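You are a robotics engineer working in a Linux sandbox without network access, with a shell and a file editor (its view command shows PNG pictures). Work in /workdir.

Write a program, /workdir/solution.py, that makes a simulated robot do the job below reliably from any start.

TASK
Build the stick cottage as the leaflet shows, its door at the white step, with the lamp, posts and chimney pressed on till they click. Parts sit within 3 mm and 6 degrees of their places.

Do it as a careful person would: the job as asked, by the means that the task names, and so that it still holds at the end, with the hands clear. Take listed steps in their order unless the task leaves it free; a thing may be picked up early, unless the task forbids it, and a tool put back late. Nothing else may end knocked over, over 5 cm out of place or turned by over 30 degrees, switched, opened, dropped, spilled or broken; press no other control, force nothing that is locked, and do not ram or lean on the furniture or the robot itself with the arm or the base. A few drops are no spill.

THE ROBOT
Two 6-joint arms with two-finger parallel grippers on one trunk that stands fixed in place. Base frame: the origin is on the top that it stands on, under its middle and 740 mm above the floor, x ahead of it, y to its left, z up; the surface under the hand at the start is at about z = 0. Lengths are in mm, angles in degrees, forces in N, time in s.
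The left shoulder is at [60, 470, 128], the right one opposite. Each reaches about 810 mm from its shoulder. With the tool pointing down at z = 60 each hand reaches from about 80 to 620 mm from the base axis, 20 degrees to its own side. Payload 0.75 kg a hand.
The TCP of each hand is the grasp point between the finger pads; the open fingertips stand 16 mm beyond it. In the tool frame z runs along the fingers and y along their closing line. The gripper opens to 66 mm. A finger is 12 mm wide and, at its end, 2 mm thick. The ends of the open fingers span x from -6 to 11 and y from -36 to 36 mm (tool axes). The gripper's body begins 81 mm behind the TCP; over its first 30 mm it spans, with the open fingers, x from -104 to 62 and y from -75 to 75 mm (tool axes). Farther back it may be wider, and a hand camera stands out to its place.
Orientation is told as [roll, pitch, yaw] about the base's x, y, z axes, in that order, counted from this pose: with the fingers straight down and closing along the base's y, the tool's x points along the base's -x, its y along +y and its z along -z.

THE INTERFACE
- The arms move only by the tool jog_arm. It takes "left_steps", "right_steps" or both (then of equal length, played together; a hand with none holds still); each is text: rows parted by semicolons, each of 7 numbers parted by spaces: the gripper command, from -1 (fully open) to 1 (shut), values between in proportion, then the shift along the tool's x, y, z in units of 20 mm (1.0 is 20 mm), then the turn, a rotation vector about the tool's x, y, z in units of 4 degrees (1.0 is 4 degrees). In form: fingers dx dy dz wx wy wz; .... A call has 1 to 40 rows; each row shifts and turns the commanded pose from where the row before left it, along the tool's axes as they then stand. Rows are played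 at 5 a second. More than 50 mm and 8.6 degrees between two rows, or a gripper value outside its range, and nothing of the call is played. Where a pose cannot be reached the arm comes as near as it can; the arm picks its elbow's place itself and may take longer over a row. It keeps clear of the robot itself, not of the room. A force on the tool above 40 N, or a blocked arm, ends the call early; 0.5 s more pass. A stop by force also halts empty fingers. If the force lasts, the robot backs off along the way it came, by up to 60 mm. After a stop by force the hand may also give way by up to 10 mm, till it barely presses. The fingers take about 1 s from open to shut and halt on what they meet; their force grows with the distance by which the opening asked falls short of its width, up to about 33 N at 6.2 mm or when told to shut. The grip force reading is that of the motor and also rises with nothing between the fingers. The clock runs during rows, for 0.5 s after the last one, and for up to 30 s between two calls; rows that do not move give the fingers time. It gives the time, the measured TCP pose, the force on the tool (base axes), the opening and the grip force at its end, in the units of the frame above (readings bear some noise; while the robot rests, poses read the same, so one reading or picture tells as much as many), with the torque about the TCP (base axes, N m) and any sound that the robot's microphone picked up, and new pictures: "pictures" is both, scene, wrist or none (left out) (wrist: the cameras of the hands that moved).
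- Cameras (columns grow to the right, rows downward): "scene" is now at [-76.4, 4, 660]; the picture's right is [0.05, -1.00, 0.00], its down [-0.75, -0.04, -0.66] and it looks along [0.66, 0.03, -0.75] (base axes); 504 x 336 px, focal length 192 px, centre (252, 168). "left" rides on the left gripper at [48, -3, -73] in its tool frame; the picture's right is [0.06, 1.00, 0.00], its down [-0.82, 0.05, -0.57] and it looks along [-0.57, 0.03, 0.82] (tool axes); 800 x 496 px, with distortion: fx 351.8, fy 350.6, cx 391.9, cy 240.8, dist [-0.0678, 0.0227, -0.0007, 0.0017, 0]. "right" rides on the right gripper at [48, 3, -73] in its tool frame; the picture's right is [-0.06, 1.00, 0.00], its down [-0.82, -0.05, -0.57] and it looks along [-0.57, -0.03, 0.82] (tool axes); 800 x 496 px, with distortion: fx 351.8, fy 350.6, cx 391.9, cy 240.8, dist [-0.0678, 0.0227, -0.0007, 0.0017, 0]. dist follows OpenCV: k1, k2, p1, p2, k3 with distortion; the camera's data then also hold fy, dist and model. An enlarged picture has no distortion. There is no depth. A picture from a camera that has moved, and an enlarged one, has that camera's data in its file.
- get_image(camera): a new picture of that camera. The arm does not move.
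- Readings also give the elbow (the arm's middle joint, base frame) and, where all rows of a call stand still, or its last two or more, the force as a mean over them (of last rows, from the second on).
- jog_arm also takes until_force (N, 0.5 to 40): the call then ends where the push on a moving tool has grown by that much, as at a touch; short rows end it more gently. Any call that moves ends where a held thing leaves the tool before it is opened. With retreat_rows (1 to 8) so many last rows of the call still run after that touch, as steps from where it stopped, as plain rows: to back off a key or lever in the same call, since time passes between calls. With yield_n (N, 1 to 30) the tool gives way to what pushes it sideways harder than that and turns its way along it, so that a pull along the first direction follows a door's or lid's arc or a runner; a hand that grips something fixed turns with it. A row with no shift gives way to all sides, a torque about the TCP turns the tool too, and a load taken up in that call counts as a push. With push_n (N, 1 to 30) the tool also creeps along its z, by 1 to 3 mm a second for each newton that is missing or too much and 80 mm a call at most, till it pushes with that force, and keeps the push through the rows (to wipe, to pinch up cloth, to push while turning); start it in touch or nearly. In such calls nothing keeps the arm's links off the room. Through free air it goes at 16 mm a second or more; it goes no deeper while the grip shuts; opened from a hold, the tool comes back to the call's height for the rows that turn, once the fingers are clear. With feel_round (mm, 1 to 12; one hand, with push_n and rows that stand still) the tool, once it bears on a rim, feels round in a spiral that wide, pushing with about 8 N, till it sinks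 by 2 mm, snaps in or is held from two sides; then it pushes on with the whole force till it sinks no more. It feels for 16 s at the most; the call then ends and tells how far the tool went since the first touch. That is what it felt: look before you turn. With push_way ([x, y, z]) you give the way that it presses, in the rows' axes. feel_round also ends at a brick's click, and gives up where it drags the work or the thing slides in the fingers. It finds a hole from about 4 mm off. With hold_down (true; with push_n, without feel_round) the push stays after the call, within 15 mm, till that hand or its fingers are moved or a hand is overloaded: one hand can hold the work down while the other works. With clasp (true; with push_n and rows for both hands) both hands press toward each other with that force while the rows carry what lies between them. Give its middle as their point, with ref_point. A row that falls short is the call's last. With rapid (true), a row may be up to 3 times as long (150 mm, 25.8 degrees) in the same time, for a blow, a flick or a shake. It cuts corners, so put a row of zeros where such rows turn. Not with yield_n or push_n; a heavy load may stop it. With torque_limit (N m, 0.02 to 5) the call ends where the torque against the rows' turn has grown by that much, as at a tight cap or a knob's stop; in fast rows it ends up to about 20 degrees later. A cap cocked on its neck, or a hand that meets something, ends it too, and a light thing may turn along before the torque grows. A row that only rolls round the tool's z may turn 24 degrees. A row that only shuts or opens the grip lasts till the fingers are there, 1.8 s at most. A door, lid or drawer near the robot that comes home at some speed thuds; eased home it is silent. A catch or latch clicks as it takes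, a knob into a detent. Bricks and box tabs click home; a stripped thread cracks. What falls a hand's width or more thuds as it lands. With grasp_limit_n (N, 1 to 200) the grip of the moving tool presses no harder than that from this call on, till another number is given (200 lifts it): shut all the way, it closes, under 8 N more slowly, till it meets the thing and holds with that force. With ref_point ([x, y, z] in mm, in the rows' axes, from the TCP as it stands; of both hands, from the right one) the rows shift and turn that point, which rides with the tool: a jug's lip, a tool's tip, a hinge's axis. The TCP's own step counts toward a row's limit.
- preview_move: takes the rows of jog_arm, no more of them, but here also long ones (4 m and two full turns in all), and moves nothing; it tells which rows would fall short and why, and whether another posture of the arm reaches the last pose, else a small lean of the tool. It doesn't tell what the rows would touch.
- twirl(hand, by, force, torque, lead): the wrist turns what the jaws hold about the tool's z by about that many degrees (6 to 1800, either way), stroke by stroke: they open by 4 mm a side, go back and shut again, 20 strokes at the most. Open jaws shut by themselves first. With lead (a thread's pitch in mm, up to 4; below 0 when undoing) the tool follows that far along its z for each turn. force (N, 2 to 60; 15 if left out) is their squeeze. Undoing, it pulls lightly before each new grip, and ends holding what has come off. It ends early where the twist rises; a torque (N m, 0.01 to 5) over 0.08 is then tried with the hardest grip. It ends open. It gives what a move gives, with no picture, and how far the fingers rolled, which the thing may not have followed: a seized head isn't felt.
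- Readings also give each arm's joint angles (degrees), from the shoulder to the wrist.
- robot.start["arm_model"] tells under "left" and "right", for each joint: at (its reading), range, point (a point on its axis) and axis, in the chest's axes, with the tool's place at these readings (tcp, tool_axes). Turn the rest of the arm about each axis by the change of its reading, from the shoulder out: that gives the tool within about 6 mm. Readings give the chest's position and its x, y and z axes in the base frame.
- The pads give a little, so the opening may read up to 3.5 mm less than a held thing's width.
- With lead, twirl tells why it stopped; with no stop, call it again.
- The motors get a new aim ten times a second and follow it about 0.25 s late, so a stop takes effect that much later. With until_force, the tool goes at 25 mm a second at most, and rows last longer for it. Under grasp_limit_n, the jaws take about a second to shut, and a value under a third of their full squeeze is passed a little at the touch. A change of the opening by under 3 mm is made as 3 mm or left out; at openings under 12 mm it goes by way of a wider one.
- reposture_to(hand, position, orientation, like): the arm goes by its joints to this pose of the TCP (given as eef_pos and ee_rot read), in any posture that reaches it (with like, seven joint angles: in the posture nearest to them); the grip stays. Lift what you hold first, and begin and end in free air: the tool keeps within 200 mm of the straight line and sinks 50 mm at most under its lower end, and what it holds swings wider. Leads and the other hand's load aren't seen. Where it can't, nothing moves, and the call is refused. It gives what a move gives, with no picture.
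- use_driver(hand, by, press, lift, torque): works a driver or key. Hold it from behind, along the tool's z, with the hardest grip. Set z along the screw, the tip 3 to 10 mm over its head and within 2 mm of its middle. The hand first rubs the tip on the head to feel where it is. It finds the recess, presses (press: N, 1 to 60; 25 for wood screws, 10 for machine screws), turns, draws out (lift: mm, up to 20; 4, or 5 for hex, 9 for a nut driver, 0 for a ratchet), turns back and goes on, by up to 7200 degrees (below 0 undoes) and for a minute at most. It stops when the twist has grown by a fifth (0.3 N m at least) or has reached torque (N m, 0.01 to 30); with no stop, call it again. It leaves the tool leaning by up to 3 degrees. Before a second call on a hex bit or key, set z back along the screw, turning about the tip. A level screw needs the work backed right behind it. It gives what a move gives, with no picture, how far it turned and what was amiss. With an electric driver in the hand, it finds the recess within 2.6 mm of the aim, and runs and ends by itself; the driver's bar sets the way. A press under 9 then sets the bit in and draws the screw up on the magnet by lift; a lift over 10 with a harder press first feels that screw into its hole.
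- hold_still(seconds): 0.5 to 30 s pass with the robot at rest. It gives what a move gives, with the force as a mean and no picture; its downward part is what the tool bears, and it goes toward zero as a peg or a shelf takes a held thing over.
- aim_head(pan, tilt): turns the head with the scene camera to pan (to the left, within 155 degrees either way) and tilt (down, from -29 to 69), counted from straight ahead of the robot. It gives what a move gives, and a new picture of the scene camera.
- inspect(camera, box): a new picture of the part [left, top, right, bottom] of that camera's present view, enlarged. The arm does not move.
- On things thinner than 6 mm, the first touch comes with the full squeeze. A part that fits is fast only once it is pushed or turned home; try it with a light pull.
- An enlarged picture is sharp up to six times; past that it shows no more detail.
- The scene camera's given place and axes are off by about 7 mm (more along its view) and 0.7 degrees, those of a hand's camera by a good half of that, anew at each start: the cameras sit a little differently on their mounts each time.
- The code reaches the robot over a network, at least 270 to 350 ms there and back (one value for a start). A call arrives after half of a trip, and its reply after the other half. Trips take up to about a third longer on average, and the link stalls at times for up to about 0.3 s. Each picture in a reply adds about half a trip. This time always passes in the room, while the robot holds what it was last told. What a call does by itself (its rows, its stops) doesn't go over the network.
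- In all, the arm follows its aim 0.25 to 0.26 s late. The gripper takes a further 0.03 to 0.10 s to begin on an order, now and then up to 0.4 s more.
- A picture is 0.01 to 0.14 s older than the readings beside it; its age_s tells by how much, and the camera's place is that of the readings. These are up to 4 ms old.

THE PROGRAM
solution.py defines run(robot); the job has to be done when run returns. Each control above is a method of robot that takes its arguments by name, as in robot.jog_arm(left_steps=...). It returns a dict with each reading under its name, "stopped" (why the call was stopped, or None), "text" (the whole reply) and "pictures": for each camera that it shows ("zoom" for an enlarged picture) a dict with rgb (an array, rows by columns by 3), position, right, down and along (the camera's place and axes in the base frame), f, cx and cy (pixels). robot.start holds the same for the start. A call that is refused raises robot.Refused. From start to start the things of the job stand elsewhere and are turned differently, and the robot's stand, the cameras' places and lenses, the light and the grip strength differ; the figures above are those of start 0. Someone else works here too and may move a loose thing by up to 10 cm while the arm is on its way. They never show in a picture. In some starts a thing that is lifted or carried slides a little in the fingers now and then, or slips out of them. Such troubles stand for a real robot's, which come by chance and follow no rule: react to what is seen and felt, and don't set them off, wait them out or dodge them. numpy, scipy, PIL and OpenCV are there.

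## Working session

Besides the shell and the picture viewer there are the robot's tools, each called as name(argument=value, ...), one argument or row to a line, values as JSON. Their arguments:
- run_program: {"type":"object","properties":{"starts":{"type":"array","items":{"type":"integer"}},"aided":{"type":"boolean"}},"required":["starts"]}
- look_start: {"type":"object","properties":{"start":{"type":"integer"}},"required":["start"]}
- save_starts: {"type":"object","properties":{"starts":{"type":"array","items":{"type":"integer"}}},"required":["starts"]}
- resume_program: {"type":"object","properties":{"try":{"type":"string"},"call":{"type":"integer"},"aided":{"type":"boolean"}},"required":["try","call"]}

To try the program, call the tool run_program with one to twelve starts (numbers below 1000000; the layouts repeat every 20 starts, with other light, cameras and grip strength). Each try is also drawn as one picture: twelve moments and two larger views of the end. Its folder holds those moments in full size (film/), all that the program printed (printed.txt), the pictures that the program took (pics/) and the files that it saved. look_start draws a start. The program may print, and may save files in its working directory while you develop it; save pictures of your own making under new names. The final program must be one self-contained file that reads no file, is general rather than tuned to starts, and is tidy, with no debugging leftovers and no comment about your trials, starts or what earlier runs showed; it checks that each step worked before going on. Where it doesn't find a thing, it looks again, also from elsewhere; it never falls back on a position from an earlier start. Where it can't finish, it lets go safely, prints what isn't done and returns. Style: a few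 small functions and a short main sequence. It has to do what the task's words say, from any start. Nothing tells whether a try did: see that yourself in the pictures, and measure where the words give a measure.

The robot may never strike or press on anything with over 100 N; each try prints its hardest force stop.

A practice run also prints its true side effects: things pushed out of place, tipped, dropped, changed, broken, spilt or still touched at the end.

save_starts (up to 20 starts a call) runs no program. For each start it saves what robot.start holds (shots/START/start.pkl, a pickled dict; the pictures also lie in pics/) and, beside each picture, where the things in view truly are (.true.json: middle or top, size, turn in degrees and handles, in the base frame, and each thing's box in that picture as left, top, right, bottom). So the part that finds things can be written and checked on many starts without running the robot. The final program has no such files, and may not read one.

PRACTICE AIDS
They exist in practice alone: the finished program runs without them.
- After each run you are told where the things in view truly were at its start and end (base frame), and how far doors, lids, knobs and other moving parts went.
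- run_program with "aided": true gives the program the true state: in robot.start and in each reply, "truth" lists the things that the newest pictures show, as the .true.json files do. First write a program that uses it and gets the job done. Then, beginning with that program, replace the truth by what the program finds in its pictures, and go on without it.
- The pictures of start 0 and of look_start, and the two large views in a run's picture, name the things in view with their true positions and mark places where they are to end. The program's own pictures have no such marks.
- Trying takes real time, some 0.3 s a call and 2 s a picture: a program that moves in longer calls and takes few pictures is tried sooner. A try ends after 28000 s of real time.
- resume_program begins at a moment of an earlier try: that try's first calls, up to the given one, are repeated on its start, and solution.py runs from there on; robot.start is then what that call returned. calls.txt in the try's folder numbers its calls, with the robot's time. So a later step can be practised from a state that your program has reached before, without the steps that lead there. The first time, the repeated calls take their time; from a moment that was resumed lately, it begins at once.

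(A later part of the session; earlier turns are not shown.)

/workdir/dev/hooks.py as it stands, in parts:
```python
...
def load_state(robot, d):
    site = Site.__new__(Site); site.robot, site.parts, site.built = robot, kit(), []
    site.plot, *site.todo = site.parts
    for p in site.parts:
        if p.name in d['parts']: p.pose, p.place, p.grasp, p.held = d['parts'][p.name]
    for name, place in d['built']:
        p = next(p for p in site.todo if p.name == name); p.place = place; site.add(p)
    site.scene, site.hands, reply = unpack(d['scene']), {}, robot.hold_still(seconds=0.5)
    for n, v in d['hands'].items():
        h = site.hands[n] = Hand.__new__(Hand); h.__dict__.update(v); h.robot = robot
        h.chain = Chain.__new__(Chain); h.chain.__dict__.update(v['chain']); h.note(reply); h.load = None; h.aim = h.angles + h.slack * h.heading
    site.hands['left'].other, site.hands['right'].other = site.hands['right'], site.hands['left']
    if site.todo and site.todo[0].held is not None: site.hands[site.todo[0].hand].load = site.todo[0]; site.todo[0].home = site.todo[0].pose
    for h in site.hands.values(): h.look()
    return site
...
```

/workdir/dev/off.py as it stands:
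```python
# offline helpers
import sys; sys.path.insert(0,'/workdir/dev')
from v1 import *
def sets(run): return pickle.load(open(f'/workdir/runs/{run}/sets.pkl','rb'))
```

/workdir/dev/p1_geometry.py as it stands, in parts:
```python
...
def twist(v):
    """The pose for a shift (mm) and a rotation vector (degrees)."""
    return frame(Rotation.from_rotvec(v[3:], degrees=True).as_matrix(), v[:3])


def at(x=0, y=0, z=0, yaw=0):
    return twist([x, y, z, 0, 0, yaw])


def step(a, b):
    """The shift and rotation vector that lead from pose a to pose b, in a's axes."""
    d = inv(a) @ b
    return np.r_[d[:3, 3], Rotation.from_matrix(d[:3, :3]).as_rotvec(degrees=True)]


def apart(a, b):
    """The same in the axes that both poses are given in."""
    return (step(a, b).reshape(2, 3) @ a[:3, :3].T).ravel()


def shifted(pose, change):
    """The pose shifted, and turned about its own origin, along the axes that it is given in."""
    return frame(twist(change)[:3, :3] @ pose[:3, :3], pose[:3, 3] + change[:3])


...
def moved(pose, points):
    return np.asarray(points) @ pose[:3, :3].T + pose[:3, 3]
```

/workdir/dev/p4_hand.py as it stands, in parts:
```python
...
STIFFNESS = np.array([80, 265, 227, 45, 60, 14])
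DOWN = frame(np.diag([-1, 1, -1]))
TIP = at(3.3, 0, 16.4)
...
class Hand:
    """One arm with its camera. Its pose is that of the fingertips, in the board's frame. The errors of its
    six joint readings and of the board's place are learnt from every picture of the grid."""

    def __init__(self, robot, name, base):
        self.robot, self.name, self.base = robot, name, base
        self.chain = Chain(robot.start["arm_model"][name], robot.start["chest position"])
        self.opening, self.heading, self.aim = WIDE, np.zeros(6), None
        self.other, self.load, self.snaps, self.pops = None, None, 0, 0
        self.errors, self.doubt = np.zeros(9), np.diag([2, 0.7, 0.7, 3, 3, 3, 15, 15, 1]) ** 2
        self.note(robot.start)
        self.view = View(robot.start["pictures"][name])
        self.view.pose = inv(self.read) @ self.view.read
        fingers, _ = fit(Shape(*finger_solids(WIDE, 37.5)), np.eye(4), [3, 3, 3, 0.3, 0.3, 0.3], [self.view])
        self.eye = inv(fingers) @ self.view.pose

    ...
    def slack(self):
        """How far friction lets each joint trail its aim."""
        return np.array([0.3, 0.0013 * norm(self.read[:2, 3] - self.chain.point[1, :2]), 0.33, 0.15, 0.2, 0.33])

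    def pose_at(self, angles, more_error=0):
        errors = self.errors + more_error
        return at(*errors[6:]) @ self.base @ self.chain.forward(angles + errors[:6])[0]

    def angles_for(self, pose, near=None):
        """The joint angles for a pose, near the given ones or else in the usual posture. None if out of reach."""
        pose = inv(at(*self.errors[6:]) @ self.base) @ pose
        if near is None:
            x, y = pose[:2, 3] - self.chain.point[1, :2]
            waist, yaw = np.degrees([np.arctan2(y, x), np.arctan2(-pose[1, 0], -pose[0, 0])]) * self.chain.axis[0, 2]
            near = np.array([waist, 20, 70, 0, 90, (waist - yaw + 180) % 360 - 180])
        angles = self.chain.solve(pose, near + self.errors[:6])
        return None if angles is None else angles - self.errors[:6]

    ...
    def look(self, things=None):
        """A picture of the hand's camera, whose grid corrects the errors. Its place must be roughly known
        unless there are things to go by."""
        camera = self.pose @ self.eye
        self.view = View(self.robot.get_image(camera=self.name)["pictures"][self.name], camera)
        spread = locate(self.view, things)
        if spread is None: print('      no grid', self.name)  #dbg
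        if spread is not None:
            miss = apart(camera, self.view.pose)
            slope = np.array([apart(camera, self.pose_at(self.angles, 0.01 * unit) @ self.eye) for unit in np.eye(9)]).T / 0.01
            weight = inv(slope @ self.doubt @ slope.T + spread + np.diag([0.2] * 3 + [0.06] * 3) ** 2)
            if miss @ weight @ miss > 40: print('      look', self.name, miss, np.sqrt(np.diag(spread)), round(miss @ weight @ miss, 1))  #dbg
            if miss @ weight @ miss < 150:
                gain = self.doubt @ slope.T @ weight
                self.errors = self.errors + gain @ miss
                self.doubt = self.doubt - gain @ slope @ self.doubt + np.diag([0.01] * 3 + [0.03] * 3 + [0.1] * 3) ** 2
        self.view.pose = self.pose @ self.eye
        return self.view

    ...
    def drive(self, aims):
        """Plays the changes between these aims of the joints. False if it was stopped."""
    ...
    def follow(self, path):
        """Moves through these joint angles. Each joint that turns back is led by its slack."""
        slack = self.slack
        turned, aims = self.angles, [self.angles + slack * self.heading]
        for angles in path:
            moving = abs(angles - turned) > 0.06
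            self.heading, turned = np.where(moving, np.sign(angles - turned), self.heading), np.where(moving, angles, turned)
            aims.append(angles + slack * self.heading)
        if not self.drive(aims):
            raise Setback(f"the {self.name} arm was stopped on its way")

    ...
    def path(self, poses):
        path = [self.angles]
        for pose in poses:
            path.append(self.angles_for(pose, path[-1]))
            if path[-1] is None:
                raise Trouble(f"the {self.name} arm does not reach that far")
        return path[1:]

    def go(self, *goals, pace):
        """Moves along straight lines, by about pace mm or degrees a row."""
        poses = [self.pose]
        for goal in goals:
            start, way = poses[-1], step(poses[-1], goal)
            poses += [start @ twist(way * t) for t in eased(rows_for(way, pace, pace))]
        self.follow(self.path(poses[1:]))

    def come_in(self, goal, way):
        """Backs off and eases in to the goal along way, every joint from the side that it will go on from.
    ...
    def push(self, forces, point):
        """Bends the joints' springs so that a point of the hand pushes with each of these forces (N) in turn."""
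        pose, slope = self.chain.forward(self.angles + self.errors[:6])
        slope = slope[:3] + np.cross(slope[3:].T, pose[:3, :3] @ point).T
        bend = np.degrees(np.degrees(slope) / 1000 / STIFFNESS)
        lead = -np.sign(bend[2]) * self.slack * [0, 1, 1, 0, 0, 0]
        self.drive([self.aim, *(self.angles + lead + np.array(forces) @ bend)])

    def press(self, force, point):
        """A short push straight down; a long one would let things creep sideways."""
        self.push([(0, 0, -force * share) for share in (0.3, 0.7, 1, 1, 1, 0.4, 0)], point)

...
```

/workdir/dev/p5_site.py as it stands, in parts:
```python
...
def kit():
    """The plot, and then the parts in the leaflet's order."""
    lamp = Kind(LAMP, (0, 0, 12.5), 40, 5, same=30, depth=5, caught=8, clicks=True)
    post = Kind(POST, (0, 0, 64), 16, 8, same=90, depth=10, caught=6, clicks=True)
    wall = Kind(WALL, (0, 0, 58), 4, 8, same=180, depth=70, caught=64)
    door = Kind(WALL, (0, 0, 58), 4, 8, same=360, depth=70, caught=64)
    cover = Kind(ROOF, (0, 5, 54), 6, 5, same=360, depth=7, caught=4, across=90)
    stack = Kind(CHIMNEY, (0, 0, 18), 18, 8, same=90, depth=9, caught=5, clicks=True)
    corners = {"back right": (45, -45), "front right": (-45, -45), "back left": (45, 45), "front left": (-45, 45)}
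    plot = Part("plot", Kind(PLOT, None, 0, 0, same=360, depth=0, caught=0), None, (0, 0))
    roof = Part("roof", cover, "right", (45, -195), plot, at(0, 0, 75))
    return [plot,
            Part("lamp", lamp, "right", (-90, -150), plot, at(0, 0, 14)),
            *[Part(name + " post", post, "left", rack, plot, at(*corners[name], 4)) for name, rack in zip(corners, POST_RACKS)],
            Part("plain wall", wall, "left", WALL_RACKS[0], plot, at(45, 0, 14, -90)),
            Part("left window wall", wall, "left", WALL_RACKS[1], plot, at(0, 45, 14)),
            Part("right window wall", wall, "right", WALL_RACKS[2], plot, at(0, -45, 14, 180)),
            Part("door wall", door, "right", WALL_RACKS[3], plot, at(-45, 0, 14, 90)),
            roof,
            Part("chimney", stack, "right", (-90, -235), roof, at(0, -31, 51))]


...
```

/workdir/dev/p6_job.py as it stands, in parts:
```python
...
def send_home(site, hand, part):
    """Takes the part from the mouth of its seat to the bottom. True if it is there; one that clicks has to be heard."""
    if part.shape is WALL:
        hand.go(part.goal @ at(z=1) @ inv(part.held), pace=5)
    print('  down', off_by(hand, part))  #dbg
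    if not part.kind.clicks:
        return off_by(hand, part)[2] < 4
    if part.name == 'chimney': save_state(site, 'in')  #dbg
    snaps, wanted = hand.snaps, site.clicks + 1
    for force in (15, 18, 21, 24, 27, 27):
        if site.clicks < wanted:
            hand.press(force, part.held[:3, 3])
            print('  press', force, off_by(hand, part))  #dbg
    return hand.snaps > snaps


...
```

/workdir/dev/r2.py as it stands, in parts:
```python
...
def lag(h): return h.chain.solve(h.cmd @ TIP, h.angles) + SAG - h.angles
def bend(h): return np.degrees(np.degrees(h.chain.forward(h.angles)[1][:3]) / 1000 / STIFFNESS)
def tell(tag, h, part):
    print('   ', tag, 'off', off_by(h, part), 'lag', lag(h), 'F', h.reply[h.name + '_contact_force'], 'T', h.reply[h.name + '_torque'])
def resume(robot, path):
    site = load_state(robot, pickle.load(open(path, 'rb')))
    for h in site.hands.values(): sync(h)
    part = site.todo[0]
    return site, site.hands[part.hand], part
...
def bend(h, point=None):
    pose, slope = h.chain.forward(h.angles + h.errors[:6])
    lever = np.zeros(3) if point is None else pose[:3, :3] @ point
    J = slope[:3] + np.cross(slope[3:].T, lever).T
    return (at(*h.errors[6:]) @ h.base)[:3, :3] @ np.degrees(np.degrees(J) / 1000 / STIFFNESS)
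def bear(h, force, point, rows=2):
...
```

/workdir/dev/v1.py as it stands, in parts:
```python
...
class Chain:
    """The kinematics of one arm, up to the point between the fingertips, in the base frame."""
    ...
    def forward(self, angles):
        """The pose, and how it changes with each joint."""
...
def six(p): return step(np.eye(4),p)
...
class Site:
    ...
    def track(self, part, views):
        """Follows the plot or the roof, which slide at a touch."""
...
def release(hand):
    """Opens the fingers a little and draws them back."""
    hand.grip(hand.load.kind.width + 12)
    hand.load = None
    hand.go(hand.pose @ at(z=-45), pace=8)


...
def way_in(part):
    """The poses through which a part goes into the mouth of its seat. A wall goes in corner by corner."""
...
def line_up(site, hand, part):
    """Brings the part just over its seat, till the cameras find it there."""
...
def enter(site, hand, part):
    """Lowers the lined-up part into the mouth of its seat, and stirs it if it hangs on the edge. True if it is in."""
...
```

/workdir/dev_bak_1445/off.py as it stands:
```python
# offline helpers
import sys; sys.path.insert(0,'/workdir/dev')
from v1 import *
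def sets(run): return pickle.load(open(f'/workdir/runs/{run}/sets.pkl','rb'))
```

```bash
cd /workdir && cat > /tmp/lk2.py <<'E'
exec(open('/workdir/dev/off.py').read())
def load(run,name):
    d=pickle.load(open(f'/tmp/looks_{run}.pkl','rb'))[name]; c=Chain.__new__(Chain); c.__dict__.update(d['chain']); return d,c
RUNS='036_start1 036_start2 036_start6 028_start4 028_start15 025_start3'.split()
DATA=[]
for run in RUNS:
  for name in('left','right'):
    d,c=load(run,name); f=lambda a,e:twist(e[6:12])@d['base']@c.forward(a+e[:6])[0]@twist(e[12:])@d['eye']
    e0=np.r_[d['errors'],np.zeros(9)]; L=[]
    for n,a,p,sp in d['rows']:
        cam=f(a,e0); A=np.array([apart(cam,f(a,e0+.01*u)) for u in np.eye(18)]).T/.01
        # effect of a camera error on a point 130 mm ahead and one 300 mm ahead
        L.append((a,A,apart(cam,p)+A@e0,sp,p[:3,2]))
    DATA.append(L)
def run_filter(P0,q,travel,R):
    pre=[];post=[];ll=0;chis=[]
    for L in DATA:
        x=np.zeros(18);P=np.diag(np.array(P0,float)**2);last=L[0][0]
        for i,(a,A,y,sp,ax) in enumerate(L):
            way=min(norm(a-last)/60,1);last=a
            P=P+np.diag(np.array(q)**2+way*np.array(travel)**2)
            S=A@P@A.T+sp+np.diag(R)**2;m=y-A@x;W=inv(S);K=P@A.T@W;x=x+K@m;P=P-K@A@P;r=y-A@x
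            if i>1:
                chi=m@W@m;chis.append(chi);ll+=min(chi,60)+np.linalg.slogdet(S)[1]
                pre.append(norm(m[:3]+np.cross(np.radians(m[3:]),ax*110)));post.append([norm(r[:3]+np.cross(np.radians(r[3:]),ax*k)) for k in(110,300)])
    return f'll {ll/len(chis):.2f} chi {np.percentile(chis,[50,90,99,100])} pre {np.percentile(pre,[50,90,99])} post110 {np.percentile(np.array(post)[:,0],[50,90,99])} post300 {np.percentile(np.array(post)[:,1],[50,90,99])}'
J=[2,.7,.7,3,3,3];z=[0]*6
print('old   ',run_filter(J+[15,15,1,0,0,0]+z,[.01]*3+[.03]*3+[.1]*3+[0]*9,[0]*18,[.2]*3+[.06]*3))
print('eye   ',run_filter(J+[15,15,1,0,0,0]+[1.5]*3+[.3]*3,[.01]*3+[.03]*3+[.1]*3+[0]*9,[0]*18,[.2]*3+[.06]*3))
B=J+[15,15,2,.3,.3,.5]+[1.5]*3+[.3]*3
print('tilt  ',run_filter(B,[.01]*3+[.03]*3+[.1]*3+[0]*9,[0]*18,[.2]*3+[.06]*3))
for q in(0.005,0.02):
  for t,t2 in((0,0),(.02,.1),(.05,.1),(.1,.1),(.05,.3),(.05,0)):
    for R in((.05,.01),(.1,.03)):
        print(q,t,t2,R,run_filter(B,[q]*6+[0]*12,[t/2]*3+[t]*3+[t2]*3+[0]*9,[R[0]]*3+[R[1]]*3))
E
./py /tmp/lk2.py
```

```text
old    ll -11.67 chi [ 3.17 20.75 77.26 98.2 ] pre [0.46 1.54 3.54] post110 [0.27 0.88 1.6 ] post300 [0.32 0.97 1.64]
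eye    ll -16.48 chi [ 1.06  5.69 29.72 52.  ] pre [0.28 0.86 2.98] post110 [0.16 0.42 0.84] post300 [0.18 0.47 1.17]
tilt   ll -17.98 chi [0.67 1.67 3.25 5.51] pre [0.24 0.48 2.75] post110 [0.12 0.26 0.49] post300 [0.13 0.25 0.42]
0.005 0 0 (0.05, 0.01) ll -23.51 chi [ 3.8  10.32 19.21 22.76] pre [0.24 0.51 2.76] post110 [0.14 0.31 0.56] post300 [0.15 0.29 0.51]
0.005 0 0 (0.1, 0.03) ll -22.86 chi [ 1.83  4.55  8.16 11.05] pre [0.24 0.48 2.75] post110 [0.16 0.32 0.56] post300 [0.17 0.31 0.49]
0.005 0.02 0.1 (0.05, 0.01) ll -23.21 chi [ 2.82  7.49 15.21 23.41] pre [0.26 0.51 2.76] post110 [0.11 0.28 0.53] post300 [0.11 0.24 0.45]
0.005 0.02 0.1 (0.1, 0.03) ll -22.19 chi [1.51 3.67 6.64 8.49] pre [0.25 0.49 2.75] post110 [0.13 0.29 0.51] post300 [0.14 0.25 0.43]
0.005 0.05 0.1 (0.05, 0.01) ll -22.11 chi [ 1.9   5.74 13.25 20.78] pre [0.26 0.51 2.76] post110 [0.1  0.26 0.48] post300 [0.08 0.2  0.41]
0.005 0.05 0.1 (0.1, 0.03) ll -21.06 chi [1.26 3.09 5.67 8.2 ] pre [0.25 0.49 2.75] post110 [0.11 0.27 0.48] post300 [0.11 0.22 0.41]
0.005 0.1 0.1 (0.05, 0.01) ll -20.20 chi [ 1.25  4.01 10.76 16.92] pre [0.26 0.52 2.76] post110 [0.08 0.23 0.44] post300 [0.06 0.18 0.43]
0.005 0.1 0.1 (0.1, 0.03) ll -19.24 chi [0.91 2.39 5.15 7.09] pre [0.25 0.51 2.75] post110 [0.09 0.23 0.44] post300 [0.08 0.19 0.42]
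0.005 0.05 0.3 (0.05, 0.01) ll -21.52 chi [ 1.54  4.89 12.35 18.73] pre [0.27 0.53 2.76] post110 [0.09 0.24 0.45] post300 [0.07 0.19 0.4 ]
0.005 0.05 0.3 (0.1, 0.03) ll -20.42 chi [1.11 2.67 5.41 7.74] pre [0.26 0.49 2.75] post110 [0.1  0.24 0.46] post300 [0.1  0.21 0.4 ]
0.005 0.05 0 (0.05, 0.01) ll -22.24 chi [ 2.02  5.9  13.02 21.17] pre [0.26 0.51 2.76] post110 [0.1  0.27 0.48] post300 [0.09 0.22 0.42]
0.005 0.05 0 (0.1, 0.03) ll -21.19 chi [1.29 3.23 5.86 8.26] pre [0.25 0.49 2.75] post110 [0.12 0.27 0.49] post300 [0.11 0.23 0.42]
0.02 0 0 (0.05, 0.01) ll -21.84 chi [1.71 4.3  7.93 8.94] pre [0.26 0.52 2.75] post110 [0.09 0.26 0.49] post300 [0.07 0.21 0.47]
0.02 0 0 (0.1, 0.03) ll -20.74 chi [1.21 2.9  5.11 7.19] pre [0.25 0.5  2.75] post110 [0.1  0.27 0.49] post300 [0.1  0.22 0.45]
0.02 0.02 0.1 (0.05, 0.01) ll -21.51 chi [1.59 3.89 6.59 7.65] pre [0.27 0.52 2.75] post110 [0.08 0.25 0.47] post300 [0.07 0.2  0.43]
0.02 0.02 0.1 (0.1, 0.03) ll -20.41 chi [1.12 2.57 4.47 6.54] pre [0.26 0.5  2.75] post110 [0.09 0.25 0.48] post300 [0.09 0.2  0.42]
0.02 0.05 0.1 (0.05, 0.01) ll -20.72 chi [1.29 3.25 5.91 7.64] pre [0.27 0.52 2.75] post110 [0.07 0.23 0.46] post300 [0.06 0.18 0.43]
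0.02 0.05 0.1 (0.1, 0.03) ll -19.70 chi [0.96 2.36 3.93 5.34] pre [0.25 0.5  2.75] post110 [0.08 0.24 0.47] post300 [0.08 0.19 0.42]
0.02 0.1 0.1 (0.05, 0.01) ll -19.15 chi [0.94 2.65 5.08 7.65] pre [0.26 0.54 2.75] post110 [0.07 0.22 0.42] post300 [0.05 0.16 0.43]
0.02 0.1 0.1 (0.1, 0.03) ll -18.27 chi [0.76 1.87 3.58 4.2 ] pre [0.26 0.52 2.75] post110 [0.08 0.22 0.42] post300 [0.07 0.16 0.42]
0.02 0.05 0.3 (0.05, 0.01) ll -20.17 chi [1.13 2.9  5.41 8.02] pre [0.27 0.54 2.75] post110 [0.06 0.22 0.43] post300 [0.06 0.16 0.42]
0.02 0.05 0.3 (0.1, 0.03) ll -19.17 chi [0.87 1.99 3.65 4.9 ] pre [0.26 0.51 2.75] post110 [0.08 0.22 0.44] post300 [0.08 0.17 0.41]
0.02 0.05 0 (0.05, 0.01) ll -20.83 chi [1.32 3.42 6.05 7.5 ] pre [0.27 0.52 2.75] post110 [0.07 0.25 0.46] post300 [0.06 0.19 0.44]
0.02 0.05 0 (0.1, 0.03) ll -19.81 chi [0.98 2.39 4.03 5.42] pre [0.25 0.5  2.75] post110 [0.09 0.24 0.47] post300 [0.08 0.2  0.43]
```

```bash
cd /workdir && python3 - <<'E'
def sub(path, a, b):
    s=open(path).read(); assert s.count(a)==1,(path,a,s.count(a)); open(path,'w').write(s.replace(a,b))
h='dev/p4_hand.py'
sub(h,'''    six joint readings and of the board's place are learnt from every picture of the grid."""''','''    joint readings, of the board's place and of the gripper's (six each) are learnt from every picture of the grid."""''')
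sub(h,"np.zeros(9), np.diag([2, 0.7, 0.7, 3, 3, 3, 15, 15, 1]) ** 2","np.zeros(18), np.diag(FIRST_DOUBT) ** 2")
sub(h,"DOWN = frame","FIRST_DOUBT = np.r_[2, 0.7, 0.7, 3, 3, 3, 15, 15, 2, 0.3, 0.3, 0.5, 1.5, 1.5, 1.5, 0.3, 0.3, 0.3]\nDOWN = frame")
sub(h,"return at(*errors[6:]) @ self.base @ self.chain.forward(angles + errors[:6])[0]","return twist(errors[6:12]) @ self.base @ self.chain.forward(angles + errors[:6])[0] @ twist(errors[12:])")
sub(h,"pose = inv(at(*self.errors[6:]) @ self.base) @ pose","pose = inv(twist(self.errors[6:12]) @ self.base) @ pose @ inv(twist(self.errors[12:]))")
sub(h,"for unit in np.eye(9)]).T / 0.01","for unit in np.eye(18)]).T / 0.01")
sub(h,"np.diag([0.2] * 3 + [0.06] * 3) ** 2)","np.diag([0.1] * 3 + [0.03] * 3) ** 2)")
sub(h,"if miss @ weight @ miss > 40: print","if miss @ weight @ miss > 15: print")
sub(h,"if miss @ weight @ miss < 150:","if miss @ weight @ miss < 80:")
sub(h,"np.diag([0.01] * 3 + [0.03] * 3 + [0.1] * 3) ** 2","np.diag([0.012] * 6 + [0] * 12) ** 2")
k='dev/hooks.py'
sub(k,"h.load = None; h.aim","h.load = None\n        if len(h.errors) == 9: h.errors = np.r_[h.errors, np.zeros(9)]; h.doubt = np.diag(FIRST_DOUBT / 3) ** 2\n        h.aim")
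s=open('dev/r2.py').read().replace('np.eye(9)','np.eye(18)').replace("(at(*h.errors[6:]) @ h.base)","h.base"); open('dev/r2.py','w').write(s)
E
grep -n "STATE" runs/036_start1/printed.txt; grep -n " 655.5 \| 723.9 \| 729.9 " runs/036_start1/calls.txt; cp runs/036_start1/state_lined.pkl /tmp/; cat > dev/n.py <<'E'
def trial(site, hand, part, relax, steps=(4, 4, 3)):
    top = way_in(part)[0] @ at(z=13) @ inv(part.held)
    goal = top
    for _ in range(2):
        hand.come_in(goal, (0, 0, -1)); goal = shifted(hand.pose, apart(hand.pose, top))
    hand.look()
    if relax:
        back = hand.path([at(z=12) @ hand.pose])[0] - hand.angles
        keepit = abs(back) > 0.3
        new = hand.heading * keepit
        hand.drive([hand.angles + hand.slack * hand.heading, hand.angles + hand.slack * new]); hand.heading = new
    p0 = hand.pose; print('relax', relax, 'lag', lag(hand), 'heading', hand.heading); z = 0
    for dz in steps:
        z += dz; want = hand.path([at(z=-z) @ p0])[0]
        hand.go(at(z=-z) @ p0, pace=2.5)
        print('   ', z, apart(at(z=-z) @ p0 @ part.held, hand.pose @ part.held), 'joints', hand.angles - want, 'lag', lag(hand), hand.heading)
def run(robot):
    site, hand, part = resume(robot, '/workdir/runs/036_start1/state_lined.pkl')
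    print(hand.angles, hand.slack, hand.path([at(z=12) @ hand.pose])[0] - hand.angles)
    hand.go(at(z=13) @ hand.pose, pace=4)
    for relax in (0, 1):
        for steps in ((11,), (11,), (2, 2, 2, 5)):
            trial(site, hand, part, relax, steps)
E
./mk r2.py n.py
```

```text
242:  STATE lined 655.5
256:  STATE lined 677.2
270:  STATE lined 698.6
285:  STATE lined 723.9
291:  STATE in 729.9
333:333 655.5 s hold_still
376:376 723.9 s hold_still
381:381 729.9 s hold_still
```

resume_program(
  try="036_start1",
  call=376,
  aided=true,
)

```text
start 1: the program ran to its end; ended at 809 s after 37 calls; force stops 0; side effects: ct chimney is still touched; picture: runs/037_start1/film.png
truly, at the start (base frame, mm): cottage plot middle [315.0, 52.0, 29.0], turned -90.0 degrees; plain wall middle [376.0, 357.0, 54.0], turned 0.0 degrees; window wall middle [259.0, 297.0, 54.0], turned 0.0 degrees; window wall middle [379.0, -263.0, 54.0], turned 0.0 degrees; door wall middle [262.0, -263.0, 54.0], turned 0.0 degrees; cottage roof middle [361.0, -143.0, 50.0], turned -90.0 degrees; battery puck lamp middle [226.0, -99.0, 32.0], turned -90.0 degrees; grooved post middle [269.0, 177.0, 59.0], turned -90.0 degrees; grooved post middle [359.0, 177.0, 59.0], turned -90.0 degrees; grooved post middle [269.0, 232.0, 59.0], turned -90.0 degrees; grooved post middle [359.0, 232.0, 59.0], turned -90.0 degrees; chimney stack middle [226.0, -184.0, 34.0], turned -90.0 degrees; blue craft board middle [315.0, 52.0, 16.0], turned -90.0 degrees; stick cottage leaflet middle [587.0, -18.0, 133.0], turned -90.0 degrees
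truly, at the end (base frame, mm): cottage plot middle [307.0, 62.0, 29.0], turned -89.0 degrees; window wall middle [306.0, 107.0, 68.0], turned 1.0 degrees; window wall middle [308.0, 16.0, 68.0], turned 1.0 degrees; door wall middle [261.0, 61.0, 68.0], turned 91.0 degrees; cottage roof middle [306.0, 61.0, 125.0], turned -90.0 degrees; battery puck lamp middle [307.0, 62.0, 46.0], turned -89.0 degrees; grooved post middle [263.0, 16.0, 63.0], turned -89.0 degrees; grooved post middle [353.0, 18.0, 63.0], turned -89.0 degrees; grooved post middle [261.0, 106.0, 63.0], turned -89.0 degrees; grooved post middle [351.0, 108.0, 63.0], turned -90.0 degrees; chimney stack middle [305.0, 28.0, 178.0], turned -89.0 degrees; blue craft board middle [315.0, 52.0, 16.0], turned -90.0 degrees; stick cottage leaflet middle [587.0, -18.0, 133.0], turned -90.0 degrees
 31.84  53.14   8.91  81.24 -25.69] [0.3  0.72 0.33 0.15 0.2  0.33] [ 0.    0.39 -2.97 -0.05  2.56  0.33]
relax 0 lag [ 0.48 -0.74  0.45 -0.   -0.33 -0.27] heading [ 1. -1.  1.  1. -1. -1.]
    11 [-1.02  0.7   0.4  -0.   -0.01  0.06] joints [ 0.14  0.05 -0.16 -0.03  0.1   0.09] lag [ 0.34 -0.78  0.6   0.03 -0.42 -0.36] [ 1. -1.  1.  1. -1. -1.]
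relax 0 lag [ 0.57 -1.15  1.22 -0.24 -0.72 -0.11] heading [ 1. -1.  1.  1. -1. -1.]
    11 [-1.02 -0.45 -0.3  -0.1  -0.    0.07] joints [ 0.09 -0.15  0.3  -0.06 -0.06  0.01] lag [ 0.47 -0.97  0.87 -0.18 -0.63 -0.11] [ 1. -1.  1.  1. -1. -1.]
relax 0 lag [ 0.55 -0.99  0.93 -0.24 -0.69 -0.07] heading [ 1. -1.  1.  1. -1. -1.]
    2 [-0.1   0.1  -1.2  -0.01 -0.    0.12] joints [ 0.01 -0.01  0.26  0.03 -0.22 -0.15] lag [ 0.54 -0.97  0.66 -0.27 -0.46  0.08] [ 1. -1.  1.  1. -1. -1.]
    4 [-0.26  0.06  0.92 -0.09 -0.09 -0.31] joints [ 0.11  0.01 -0.21 -0.24  0.18  0.44] lag [ 0.42 -0.98  0.87 -0.03 -0.64  0.3 ] [ 1. -1.  1.  1. -1.  1.]
    6 [ 1.    0.39  2.    0.38 -0.22  0.09] joints [-0.08 -0.18 -0.01  0.04 -0.22 -0.21] lag [-0.1  -0.79  0.87 -0.07 -0.41 -0.15] [-1. -1.  1.  1. -1. -1.]
    11 [-0.21 -0.81  1.97  0.    0.18  0.12] joints [-0.11 -0.06 -0.28  0.2   0.45 -0.14] lag [ 0.61 -0.72  1.13 -0.27 -0.85 -0.01] [ 1. -1.  1.  1. -1. -1.]
relax 1 lag [ 0.18 -0.93  0.82 -0.37 -0.55 -0.18] heading [ 0. -1.  1.  0. -1. -1.]
    11 [-0.06  0.05  0.08 -0.1   0.09  0.19] joints [-0.02  0.18 -0.35  0.08  0.33 -0.16] lag [ 0.19 -1.1   1.13 -0.45 -0.86 -0.01] [ 0. -1.  1.  0. -1. -1.]
relax 1 lag [ 0.08 -1.1   1.15 -0.25 -0.76 -0.15] heading [ 0. -1.  1.  0. -1. -1.]
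    11 [ 0.28  0.1  -0.4  -0.   -0.01 -0.03] joints [-0.01  0.05 -0.   -0.01 -0.05  0.01] lag [ 0.09 -1.11  1.09 -0.23 -0.68 -0.15] [ 0. -1.  1.  0. -1. -1.]
relax 1 lag [ 0.22 -1.3   1.81 -0.4  -1.29 -0.01] heading [ 0. -1.  1.  0. -1. -1.]
    2 [ 0.3   0.65  0.6   0.1  -0.01  0.01] joints [-0.01  0.13 -0.32  0.04  0.1  -0.  ] lag [ 0.23 -1.42  2.1  -0.44 -1.38 -0.01] [ 0. -1.  1.  0. -1. -1.]
    4 [ 0.04 -0.1  -2.2  -0.19  0.1  -0.14] joints [ 0.01  0.13  0.17 -0.04 -0.1   0.14] lag [ 0.22 -1.53  1.9  -0.4  -1.26 -0.14] [ 0. -1.  1.  0. -1. -1.]
    6 [ 0.04 -0.2  -0.   -0.19  0.1  -0.14] joints [ 0.    0.19 -0.35 -0.05  0.36  0.2 ] lag [ 0.22 -1.71  2.23 -0.36 -1.61 -0.34] [ 0. -1.  1.  0. -1. -1.]
    11 [-0.51 -0.16  0.19  0.29 -0.03 -0.01] joints [-0.01 -0.41  0.72  0.12 -0.57 -0.07] lag [ 0.22 -1.25  1.43 -0.33 -1.   -0.26] [ 0. -1.  1.  1. -1. -1.]
```

```bash
cd /workdir && python3 - <<'E'
def sub(path, a, b):
    s=open(path).read(); assert s.count(a)==1,(path,a,s.count(a)); open(path,'w').write(s.replace(a,b))
h='dev/p4_hand.py'
sub(h,'''        """Moves through these joint angles. Each joint that turns back is led by its slack."""''','''        """Moves through these joint angles. A joint that turns is led by its slack; one that doesn't is eased,
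        or it would creep."""''')
sub(h,'''        for angles in path:
            moving =''','''        self.heading = self.heading * (abs(np.array(path) - turned).max(0) > 0.06)
        for angles in path:
            moving =''')
sub(h,'''        lead = -np.sign(bend[2]) * self.slack * [0, 1, 1, 0, 0, 0]
        self.drive([self.aim, *(self.angles + lead + np.array(forces) @ bend)])''','''        lead = np.outer(np.sign(np.array(forces)[:, 2]), np.sign(bend[2]) * self.slack * LED)
        self.heading = np.zeros(6)
        self.drive([self.aim, *(self.angles + lead + np.array(forces) @ bend)])''')
sub(h,"DOWN = frame","LED = np.array([0, 1, 0, 0, 0, 0])\nDOWN = frame")
E
cat > dev/n.py <<'E'
def run(robot):
    site, hand, part = resume(robot, '/workdir/runs/036_start1/state_lined.pkl')
    where(site, hand, part, 'start')
    line_up(site, hand, part)
    print(enter(site, hand, part))
    where(site, hand, part, 'in')
    for f in (15, 15, 15, 18, 18, 21, 21, 24):
        hand.press(f, part.held[:3, 3]); tell(f'press {f}', hand, part); where(site, hand, part, '')
    release(hand); where(site, hand, part, 'end')
E
sed -i 's/^def where(site, hand, part, tag):/def where(site, hand, part, tag):\n    if part.held is not None and hand.load: part.pose = hand.pose @ part.held/' dev/r2.py; ./mk r2.py n.py
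```

```text
(no output)
```

resume_program(
  try="036_start1",
  call=376,
  aided=true,
)

```text
start 1: the program crashed; ended at 727 s after 3 calls; force stops 0; side effects: ct chimney is still touched; picture: runs/038_start1/film.png
truly, at the start (base frame, mm): cottage plot middle [315.0, 52.0, 29.0], turned -90.0 degrees; plain wall middle [376.0, 357.0, 54.0], turned 0.0 degrees; window wall middle [259.0, 297.0, 54.0], turned 0.0 degrees; window wall middle [379.0, -263.0, 54.0], turned 0.0 degrees; door wall middle [262.0, -263.0, 54.0], turned 0.0 degrees; cottage roof middle [361.0, -143.0, 50.0], turned -90.0 degrees; battery puck lamp middle [226.0, -99.0, 32.0], turned -90.0 degrees; grooved post middle [269.0, 177.0, 59.0], turned -90.0 degrees; grooved post middle [359.0, 177.0, 59.0], turned -90.0 degrees; grooved post middle [269.0, 232.0, 59.0], turned -90.0 degrees; grooved post middle [359.0, 232.0, 59.0], turned -90.0 degrees; chimney stack middle [226.0, -184.0, 34.0], turned -90.0 degrees; blue craft board middle [315.0, 52.0, 16.0], turned -90.0 degrees; stick cottage leaflet middle [587.0, -18.0, 133.0], turned -90.0 degrees
truly, at the end (base frame, mm): cottage plot middle [307.0, 62.0, 29.0], turned -89.0 degrees; window wall middle [306.0, 107.0, 68.0], turned 1.0 degrees; window wall middle [308.0, 16.0, 68.0], turned 1.0 degrees; door wall middle [261.0, 61.0, 68.0], turned 91.0 degrees; cottage roof middle [306.0, 61.0, 125.0], turned -90.0 degrees; battery puck lamp middle [307.0, 62.0, 46.0], turned -89.0 degrees; grooved post middle [263.0, 16.0, 63.0], turned -89.0 degrees; grooved post middle [353.0, 18.0, 63.0], turned -89.0 degrees; grooved post middle [261.0, 106.0, 63.0], turned -89.0 degrees; grooved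 post middle [351.0, 108.0, 63.0], turned -90.0 degrees; chimney stack middle [305.0, 29.0, 173.0], turned -90.0 degrees; blue craft board middle [315.0, 52.0, 16.0], turned -90.0 degrees; stick cottage leaflet middle [587.0, -18.0, 133.0], turned -90.0 degrees
Traceback (most recent call last):
  File "solution.py", line 1211, in run
    where(site, hand, part, 'start')
    ^^^^^
NameError: name 'where' is not defined
```

```bash
cd /workdir && grep -v '     plot' runs/038_start1/printed.txt | sed 's/ lag.*//'; grep '     plot' runs/038_start1/printed.txt | sed -n '1,4p;$p'
```

```text
Traceback (most recent call last):
  File "solution.py", line 1211, in run
    where(site, hand, part, 'start')
    ^^^^^
NameError: name 'where' is not defined
```

```bash
cd /workdir && cat >> dev/r2.py <<'E'
def where(site, hand, part, tag):
    if hand.load: part.pose = hand.pose @ part.held
    views = site.views(hand, moved(part.goal, [0, 0, -30]))
    site.track(site.plot, views); site.track(part.base, views)
    print(tag, 'roof on plot', step(site.plot.pose, part.base.pose)[[0, 1, 5]], 'plot', six(site.plot.pose)[[0, 1, 5]], 'clicks', site.clicks)
E
./mk r2.py n.py
```

```text
(no output)
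```

resume_program(
  try="036_start1",
  call=376,
  aided=true,
)

```text
start 1: the program ran to its end; ended at 804 s after 63 calls; force stops 0; side effects: none; picture: runs/039_start1/film.png
truly, at the start (base frame, mm): cottage plot middle [315.0, 52.0, 29.0], turned -90.0 degrees; plain wall middle [376.0, 357.0, 54.0], turned 0.0 degrees; window wall middle [259.0, 297.0, 54.0], turned 0.0 degrees; window wall middle [379.0, -263.0, 54.0], turned 0.0 degrees; door wall middle [262.0, -263.0, 54.0], turned 0.0 degrees; cottage roof middle [361.0, -143.0, 50.0], turned -90.0 degrees; battery puck lamp middle [226.0, -99.0, 32.0], turned -90.0 degrees; grooved post middle [269.0, 177.0, 59.0], turned -90.0 degrees; grooved post middle [359.0, 177.0, 59.0], turned -90.0 degrees; grooved post middle [269.0, 232.0, 59.0], turned -90.0 degrees; grooved post middle [359.0, 232.0, 59.0], turned -90.0 degrees; chimney stack middle [226.0, -184.0, 34.0], turned -90.0 degrees; blue craft board middle [315.0, 52.0, 16.0], turned -90.0 degrees; stick cottage leaflet middle [587.0, -18.0, 133.0], turned -90.0 degrees
truly, at the end (base frame, mm): cottage plot middle [307.0, 61.0, 29.0], turned -89.0 degrees; window wall middle [306.0, 107.0, 68.0], turned 1.0 degrees; window wall middle [308.0, 16.0, 68.0], turned 1.0 degrees; door wall middle [262.0, 61.0, 68.0], turned 91.0 degrees; cottage roof middle [308.0, 61.0, 125.0], turned -89.0 degrees; battery puck lamp middle [307.0, 61.0, 46.0], turned -89.0 degrees; grooved post middle [263.0, 16.0, 63.0], turned -89.0 degrees; grooved post middle [353.0, 17.0, 63.0], turned -89.0 degrees; grooved post middle [261.0, 106.0, 63.0], turned -89.0 degrees; grooved post middle [351.0, 107.0, 63.0], turned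 -90.0 degrees; chimney stack middle [309.0, 30.0, 160.0], turned -89.0 degrees; blue craft board middle [315.0, 52.0, 16.0], turned -90.0 degrees; stick cottage leaflet middle [587.0, -18.0, 133.0], turned -90.0 degrees
 0.46  1.65  0.59 -0.07 -0.26] lag [ 0.15 -0.45  0.03 -0.26 -0.03  0.14] F [3.0, 7.9, 1.4] T [-0.08, 0.01, -0.07]
     plot plot [-8.45  9.51  0.93] 1 0.8
     plot roof [-9.52  8.7   0.65] 1 0.69
 roof on plot [-1.08 -0.79 -0.28] plot [-8.45  9.51  0.93] clicks 5
      !! 764.7 None ['heard: snap'] w 17.4
    press 15 off [ 0.28 -0.14  1.32  0.58 -0.17 -0.77] lag [ 0.18  0.14 -0.32 -0.21  0.08  0.13] F [-1.9, -3.6, -2.4] T [0.07, -0.01, -0.05]
     plot plot [-8.49  9.36  0.86] 1 0.8
     plot roof [-9.01  9.16  0.63] 3 0.49
 roof on plot [-0.52 -0.19 -0.23] plot [-8.49  9.36  0.86] clicks 6
    press 15 off [ 0.6  -0.72  0.56  0.47 -0.36 -0.8 ] lag [ 0.15 -0.02 -0.1  -0.06 -0.02  0.07] F [0.7, -0.1, -0.4] T [-0.09, 0.09, -0.04]
     plot plot [-8.5   9.38  0.86] 1 0.81
     plot roof [-8.19  8.38  0.64] 1 0.67
 roof on plot [ 0.29 -1.   -0.22] plot [-8.5   9.38  0.86] clicks 6
    press 18 off [ 0.75  0.84  0.27  0.36 -0.44 -0.74] lag [ 0.16 -0.34  0.55 -0.17 -0.41  0.14] F [4.5, 7.8, 2.6] T [-0.09, 0.15, 0.01]
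     plot plot [-8.38  9.47  0.87] 1 0.82
     plot roof [-7.47  9.13  0.75] 1 0.68
 roof on plot [ 0.9  -0.35 -0.12] plot [-8.38  9.47  0.87] clicks 6
    press 18 off [ 0.2   0.48  0.26  0.35 -0.41 -0.85] lag [ 0.17 -0.1   0.17 -0.29 -0.2   0.1 ] F [-1.1, -0.8, -0.8] T [-0.1, 0.16, 0.01]
     plot plot [-8.41  9.5   0.88] 1 0.83
     plot roof [-7.23  9.85  0.78] 1 0.71
 roof on plot [ 1.19  0.33 -0.11] plot [-8.41  9.5   0.88] clicks 6
    press 21 off [ 0.04 -0.76  0.4   0.26 -0.41 -0.87] lag [ 0.18  0.06 -0.07 -0.25 -0.22  0.11] F [-4.1, -6.1, -3.8] T [0.16, 0.05, 0.03]
     plot plot [-8.41  9.45  0.85] 1 0.81
     plot roof [-7.17  8.93  0.83] 1 0.72
 roof on plot [ 1.23 -0.54 -0.02] plot [-8.41  9.45  0.85] clicks 6
    press 21 off [ 0.16 -0.23  0.21  0.15 -0.41 -0.92] lag [ 0.18  0.   -0.03 -0.25 -0.2   0.11] F [0.6, -0.1, -0.9] T [0.05, 0.08, -0.02]
     plot plot [-8.26  9.52  0.86] 1 0.82
     plot roof [-7.09  8.66  0.84] 1 0.68
 roof on plot [ 1.16 -0.88 -0.02] plot [-8.26  9.52  0.86] clicks 6
    press 24 off [ 0.13 -0.15  0.29 -0.14 -0.39 -0.84] lag [ 0.13 -0.23  0.44 -0.17 -0.62  0.11] F [-1.6, -3.9, -1.8] T [0.09, 0.07, -0.05]
     plot plot [-8.22  9.54  0.85] 1 0.83
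     plot roof [-7.01  8.4   0.92] 1 0.67
 roof on plot [ 1.19 -1.16  0.07] plot [-8.22  9.54  0.85] clicks 6
     plot plot [-8.28  9.54  0.8 ] 1 0.8
     plot roof [-7.17  8.69  0.93] 1 0.74
end roof on plot [ 1.1  -0.86  0.13] plot [-8.28  9.54  0.8 ] clicks 6
```

```bash
cd /workdir && grep -v '     plot' runs/039_start1/printed.txt | sed 's/ lag.*//'; grep '     plot' runs/039_start1/printed.txt | sed -n '1,4p;$p'
```

```text
start roof on plot [-0.95 -0.93 -0.75] plot [-8.38  9.58  0.93] clicks 5
   by reading [-1.07 -0.06 -2.2  -0.12 -0.17 -0.02]
     held change [ 0.02 -0.58  1.79  1.87 -0.17 -0.52] 0.85 1
   by sight   [-1.07  0.6  -3.86 -1.98 -0.    0.54]
   by reading [-0.33  0.74  1.02 -0.57  0.29  0.48]
     held change [-0.   -0.13  0.12 -0.01 -0.04  0.03] 0.85 1
   by sight   [-0.28  0.91  0.95 -0.54  0.33  0.5 ]
   by reading [ 0.81  0.59  0.68 -0.37 -0.07  0.61]
     held change [ 0.05  0.03  0.    0.04  0.01 -0.21] 0.85 1
   by sight   [ 0.75  0.55  0.66 -0.41 -0.08  0.78]
  STATE lined 749.9
  in [-0.45 -0.58  5.83  0.79 -0.14 -0.57]
     held change [-0.03  0.1  -0.08  0.1  -0.02  0.27] 0.78 1
  in by sight [-0.46 -0.33  5.73  0.89 -0.17 -0.3 ]
False
in roof on plot [-0.99 -1.08 -0.77] plot [-8.41  9.58  0.94] clicks 5
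    press 15 off [-0.    0.46  1.65  0.59 -0.07 -0.26]
 roof on plot [-1.08 -0.79 -0.28] plot [-8.45  9.51  0.93] clicks 5
      !! 764.7 None ['heard: snap'] w 17.4
    press 15 off [ 0.28 -0.14  1.32  0.58 -0.17 -0.77]
 roof on plot [-0.52 -0.19 -0.23] plot [-8.49  9.36  0.86] clicks 6
    press 15 off [ 0.6  -0.72  0.56  0.47 -0.36 -0.8 ]
 roof on plot [ 0.29 -1.   -0.22] plot [-8.5   9.38  0.86] clicks 6
    press 18 off [ 0.75  0.84  0.27  0.36 -0.44 -0.74]
 roof on plot [ 0.9  -0.35 -0.12] plot [-8.38  9.47  0.87] clicks 6
    press 18 off [ 0.2   0.48  0.26  0.35 -0.41 -0.85]
 roof on plot [ 1.19  0.33 -0.11] plot [-8.41  9.5   0.88] clicks 6
    press 21 off [ 0.04 -0.76  0.4   0.26 -0.41 -0.87]
 roof on plot [ 1.23 -0.54 -0.02] plot [-8.41  9.45  0.85] clicks 6
    press 21 off [ 0.16 -0.23  0.21  0.15 -0.41 -0.92]
 roof on plot [ 1.16 -0.88 -0.02] plot [-8.26  9.52  0.86] clicks 6
    press 24 off [ 0.13 -0.15  0.29 -0.14 -0.39 -0.84]
 roof on plot [ 1.19 -1.16  0.07] plot [-8.22  9.54  0.85] clicks 6
end roof on plot [ 1.1  -0.86  0.13] plot [-8.28  9.54  0.8 ] clicks 6
     plot plot [-8.38  9.58  0.93] 1 0.8
     plot roof [-9.31  8.63  0.18] 1 0.71
     plot roof [-9.34  8.75  0.2 ] 1 0.75
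     plot roof [-9.31  8.72  0.22] 1 0.7
     plot roof [-7.17  8.69  0.93] 1 0.74
```

```bash
cd /workdir && python3 - <<'E'
def sub(path, a, b):
    s=open(path).read(); assert s.count(a)==1,(path,a,s.count(a)); open(path,'w').write(s.replace(a,b))
sub('dev/p5_site.py','depth=9, caught=5,','depth=9, caught=6.5,')
sub('dev/p6_job.py','(15, 18, 21, 24, 27, 27)','(5, 15, 18, 21, 24, 27, 27)')
sub('lg',"('at grasp','down','in by','STATE','held [')","('at grasp','in by','STATE','held [','ends')")
sub('lg',"        if l.startswith(('in [','STIRRED'))","        if l.startswith('down'):\n            if 'wall' in out[:20]: out+=' '+' '.join(l.split()[:4])+']'\n            continue\n        if l.startswith(('in [','STIRRED'))")
E
./mk; grep -h '  down' runs/036_start*/printed.txt | awk 'NR%11>=6 && NR%11<=9'
```

```text
  down [0.63 1.63 0.53 0.18 0.07 0.1 ]
  down [ 1.16 -0.98  2.42 -0.29 -0.39  0.39]
  down [ 1.1   0.74  2.77  0.15 -0.17  0.12]
  down [0.   2.54 1.24 0.45 0.05 0.13]
  down [ 0.72 -1.68  3.16 -0.21 -0.44 -0.59]
  down [ 0.91 -1.72  2.66 -0.21 -0.38 -0.09]
  down [ 1.82  0.17 -0.41 -0.04 -0.09 -0.36]
  down [-1.09  1.99  1.83  0.63  0.06  0.5 ]
  down [-0.21 -1.78  1.74 -0.38  0.02 -0.37]
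  down [ 1.19 -0.78  0.32 -0.32 -0.04  0.37]
  down [ 1.64  1.14  2.59  0.29 -0.14  0.14]
  down [ 0.58  2.01  3.49  0.29 -0.45  0.12]
```

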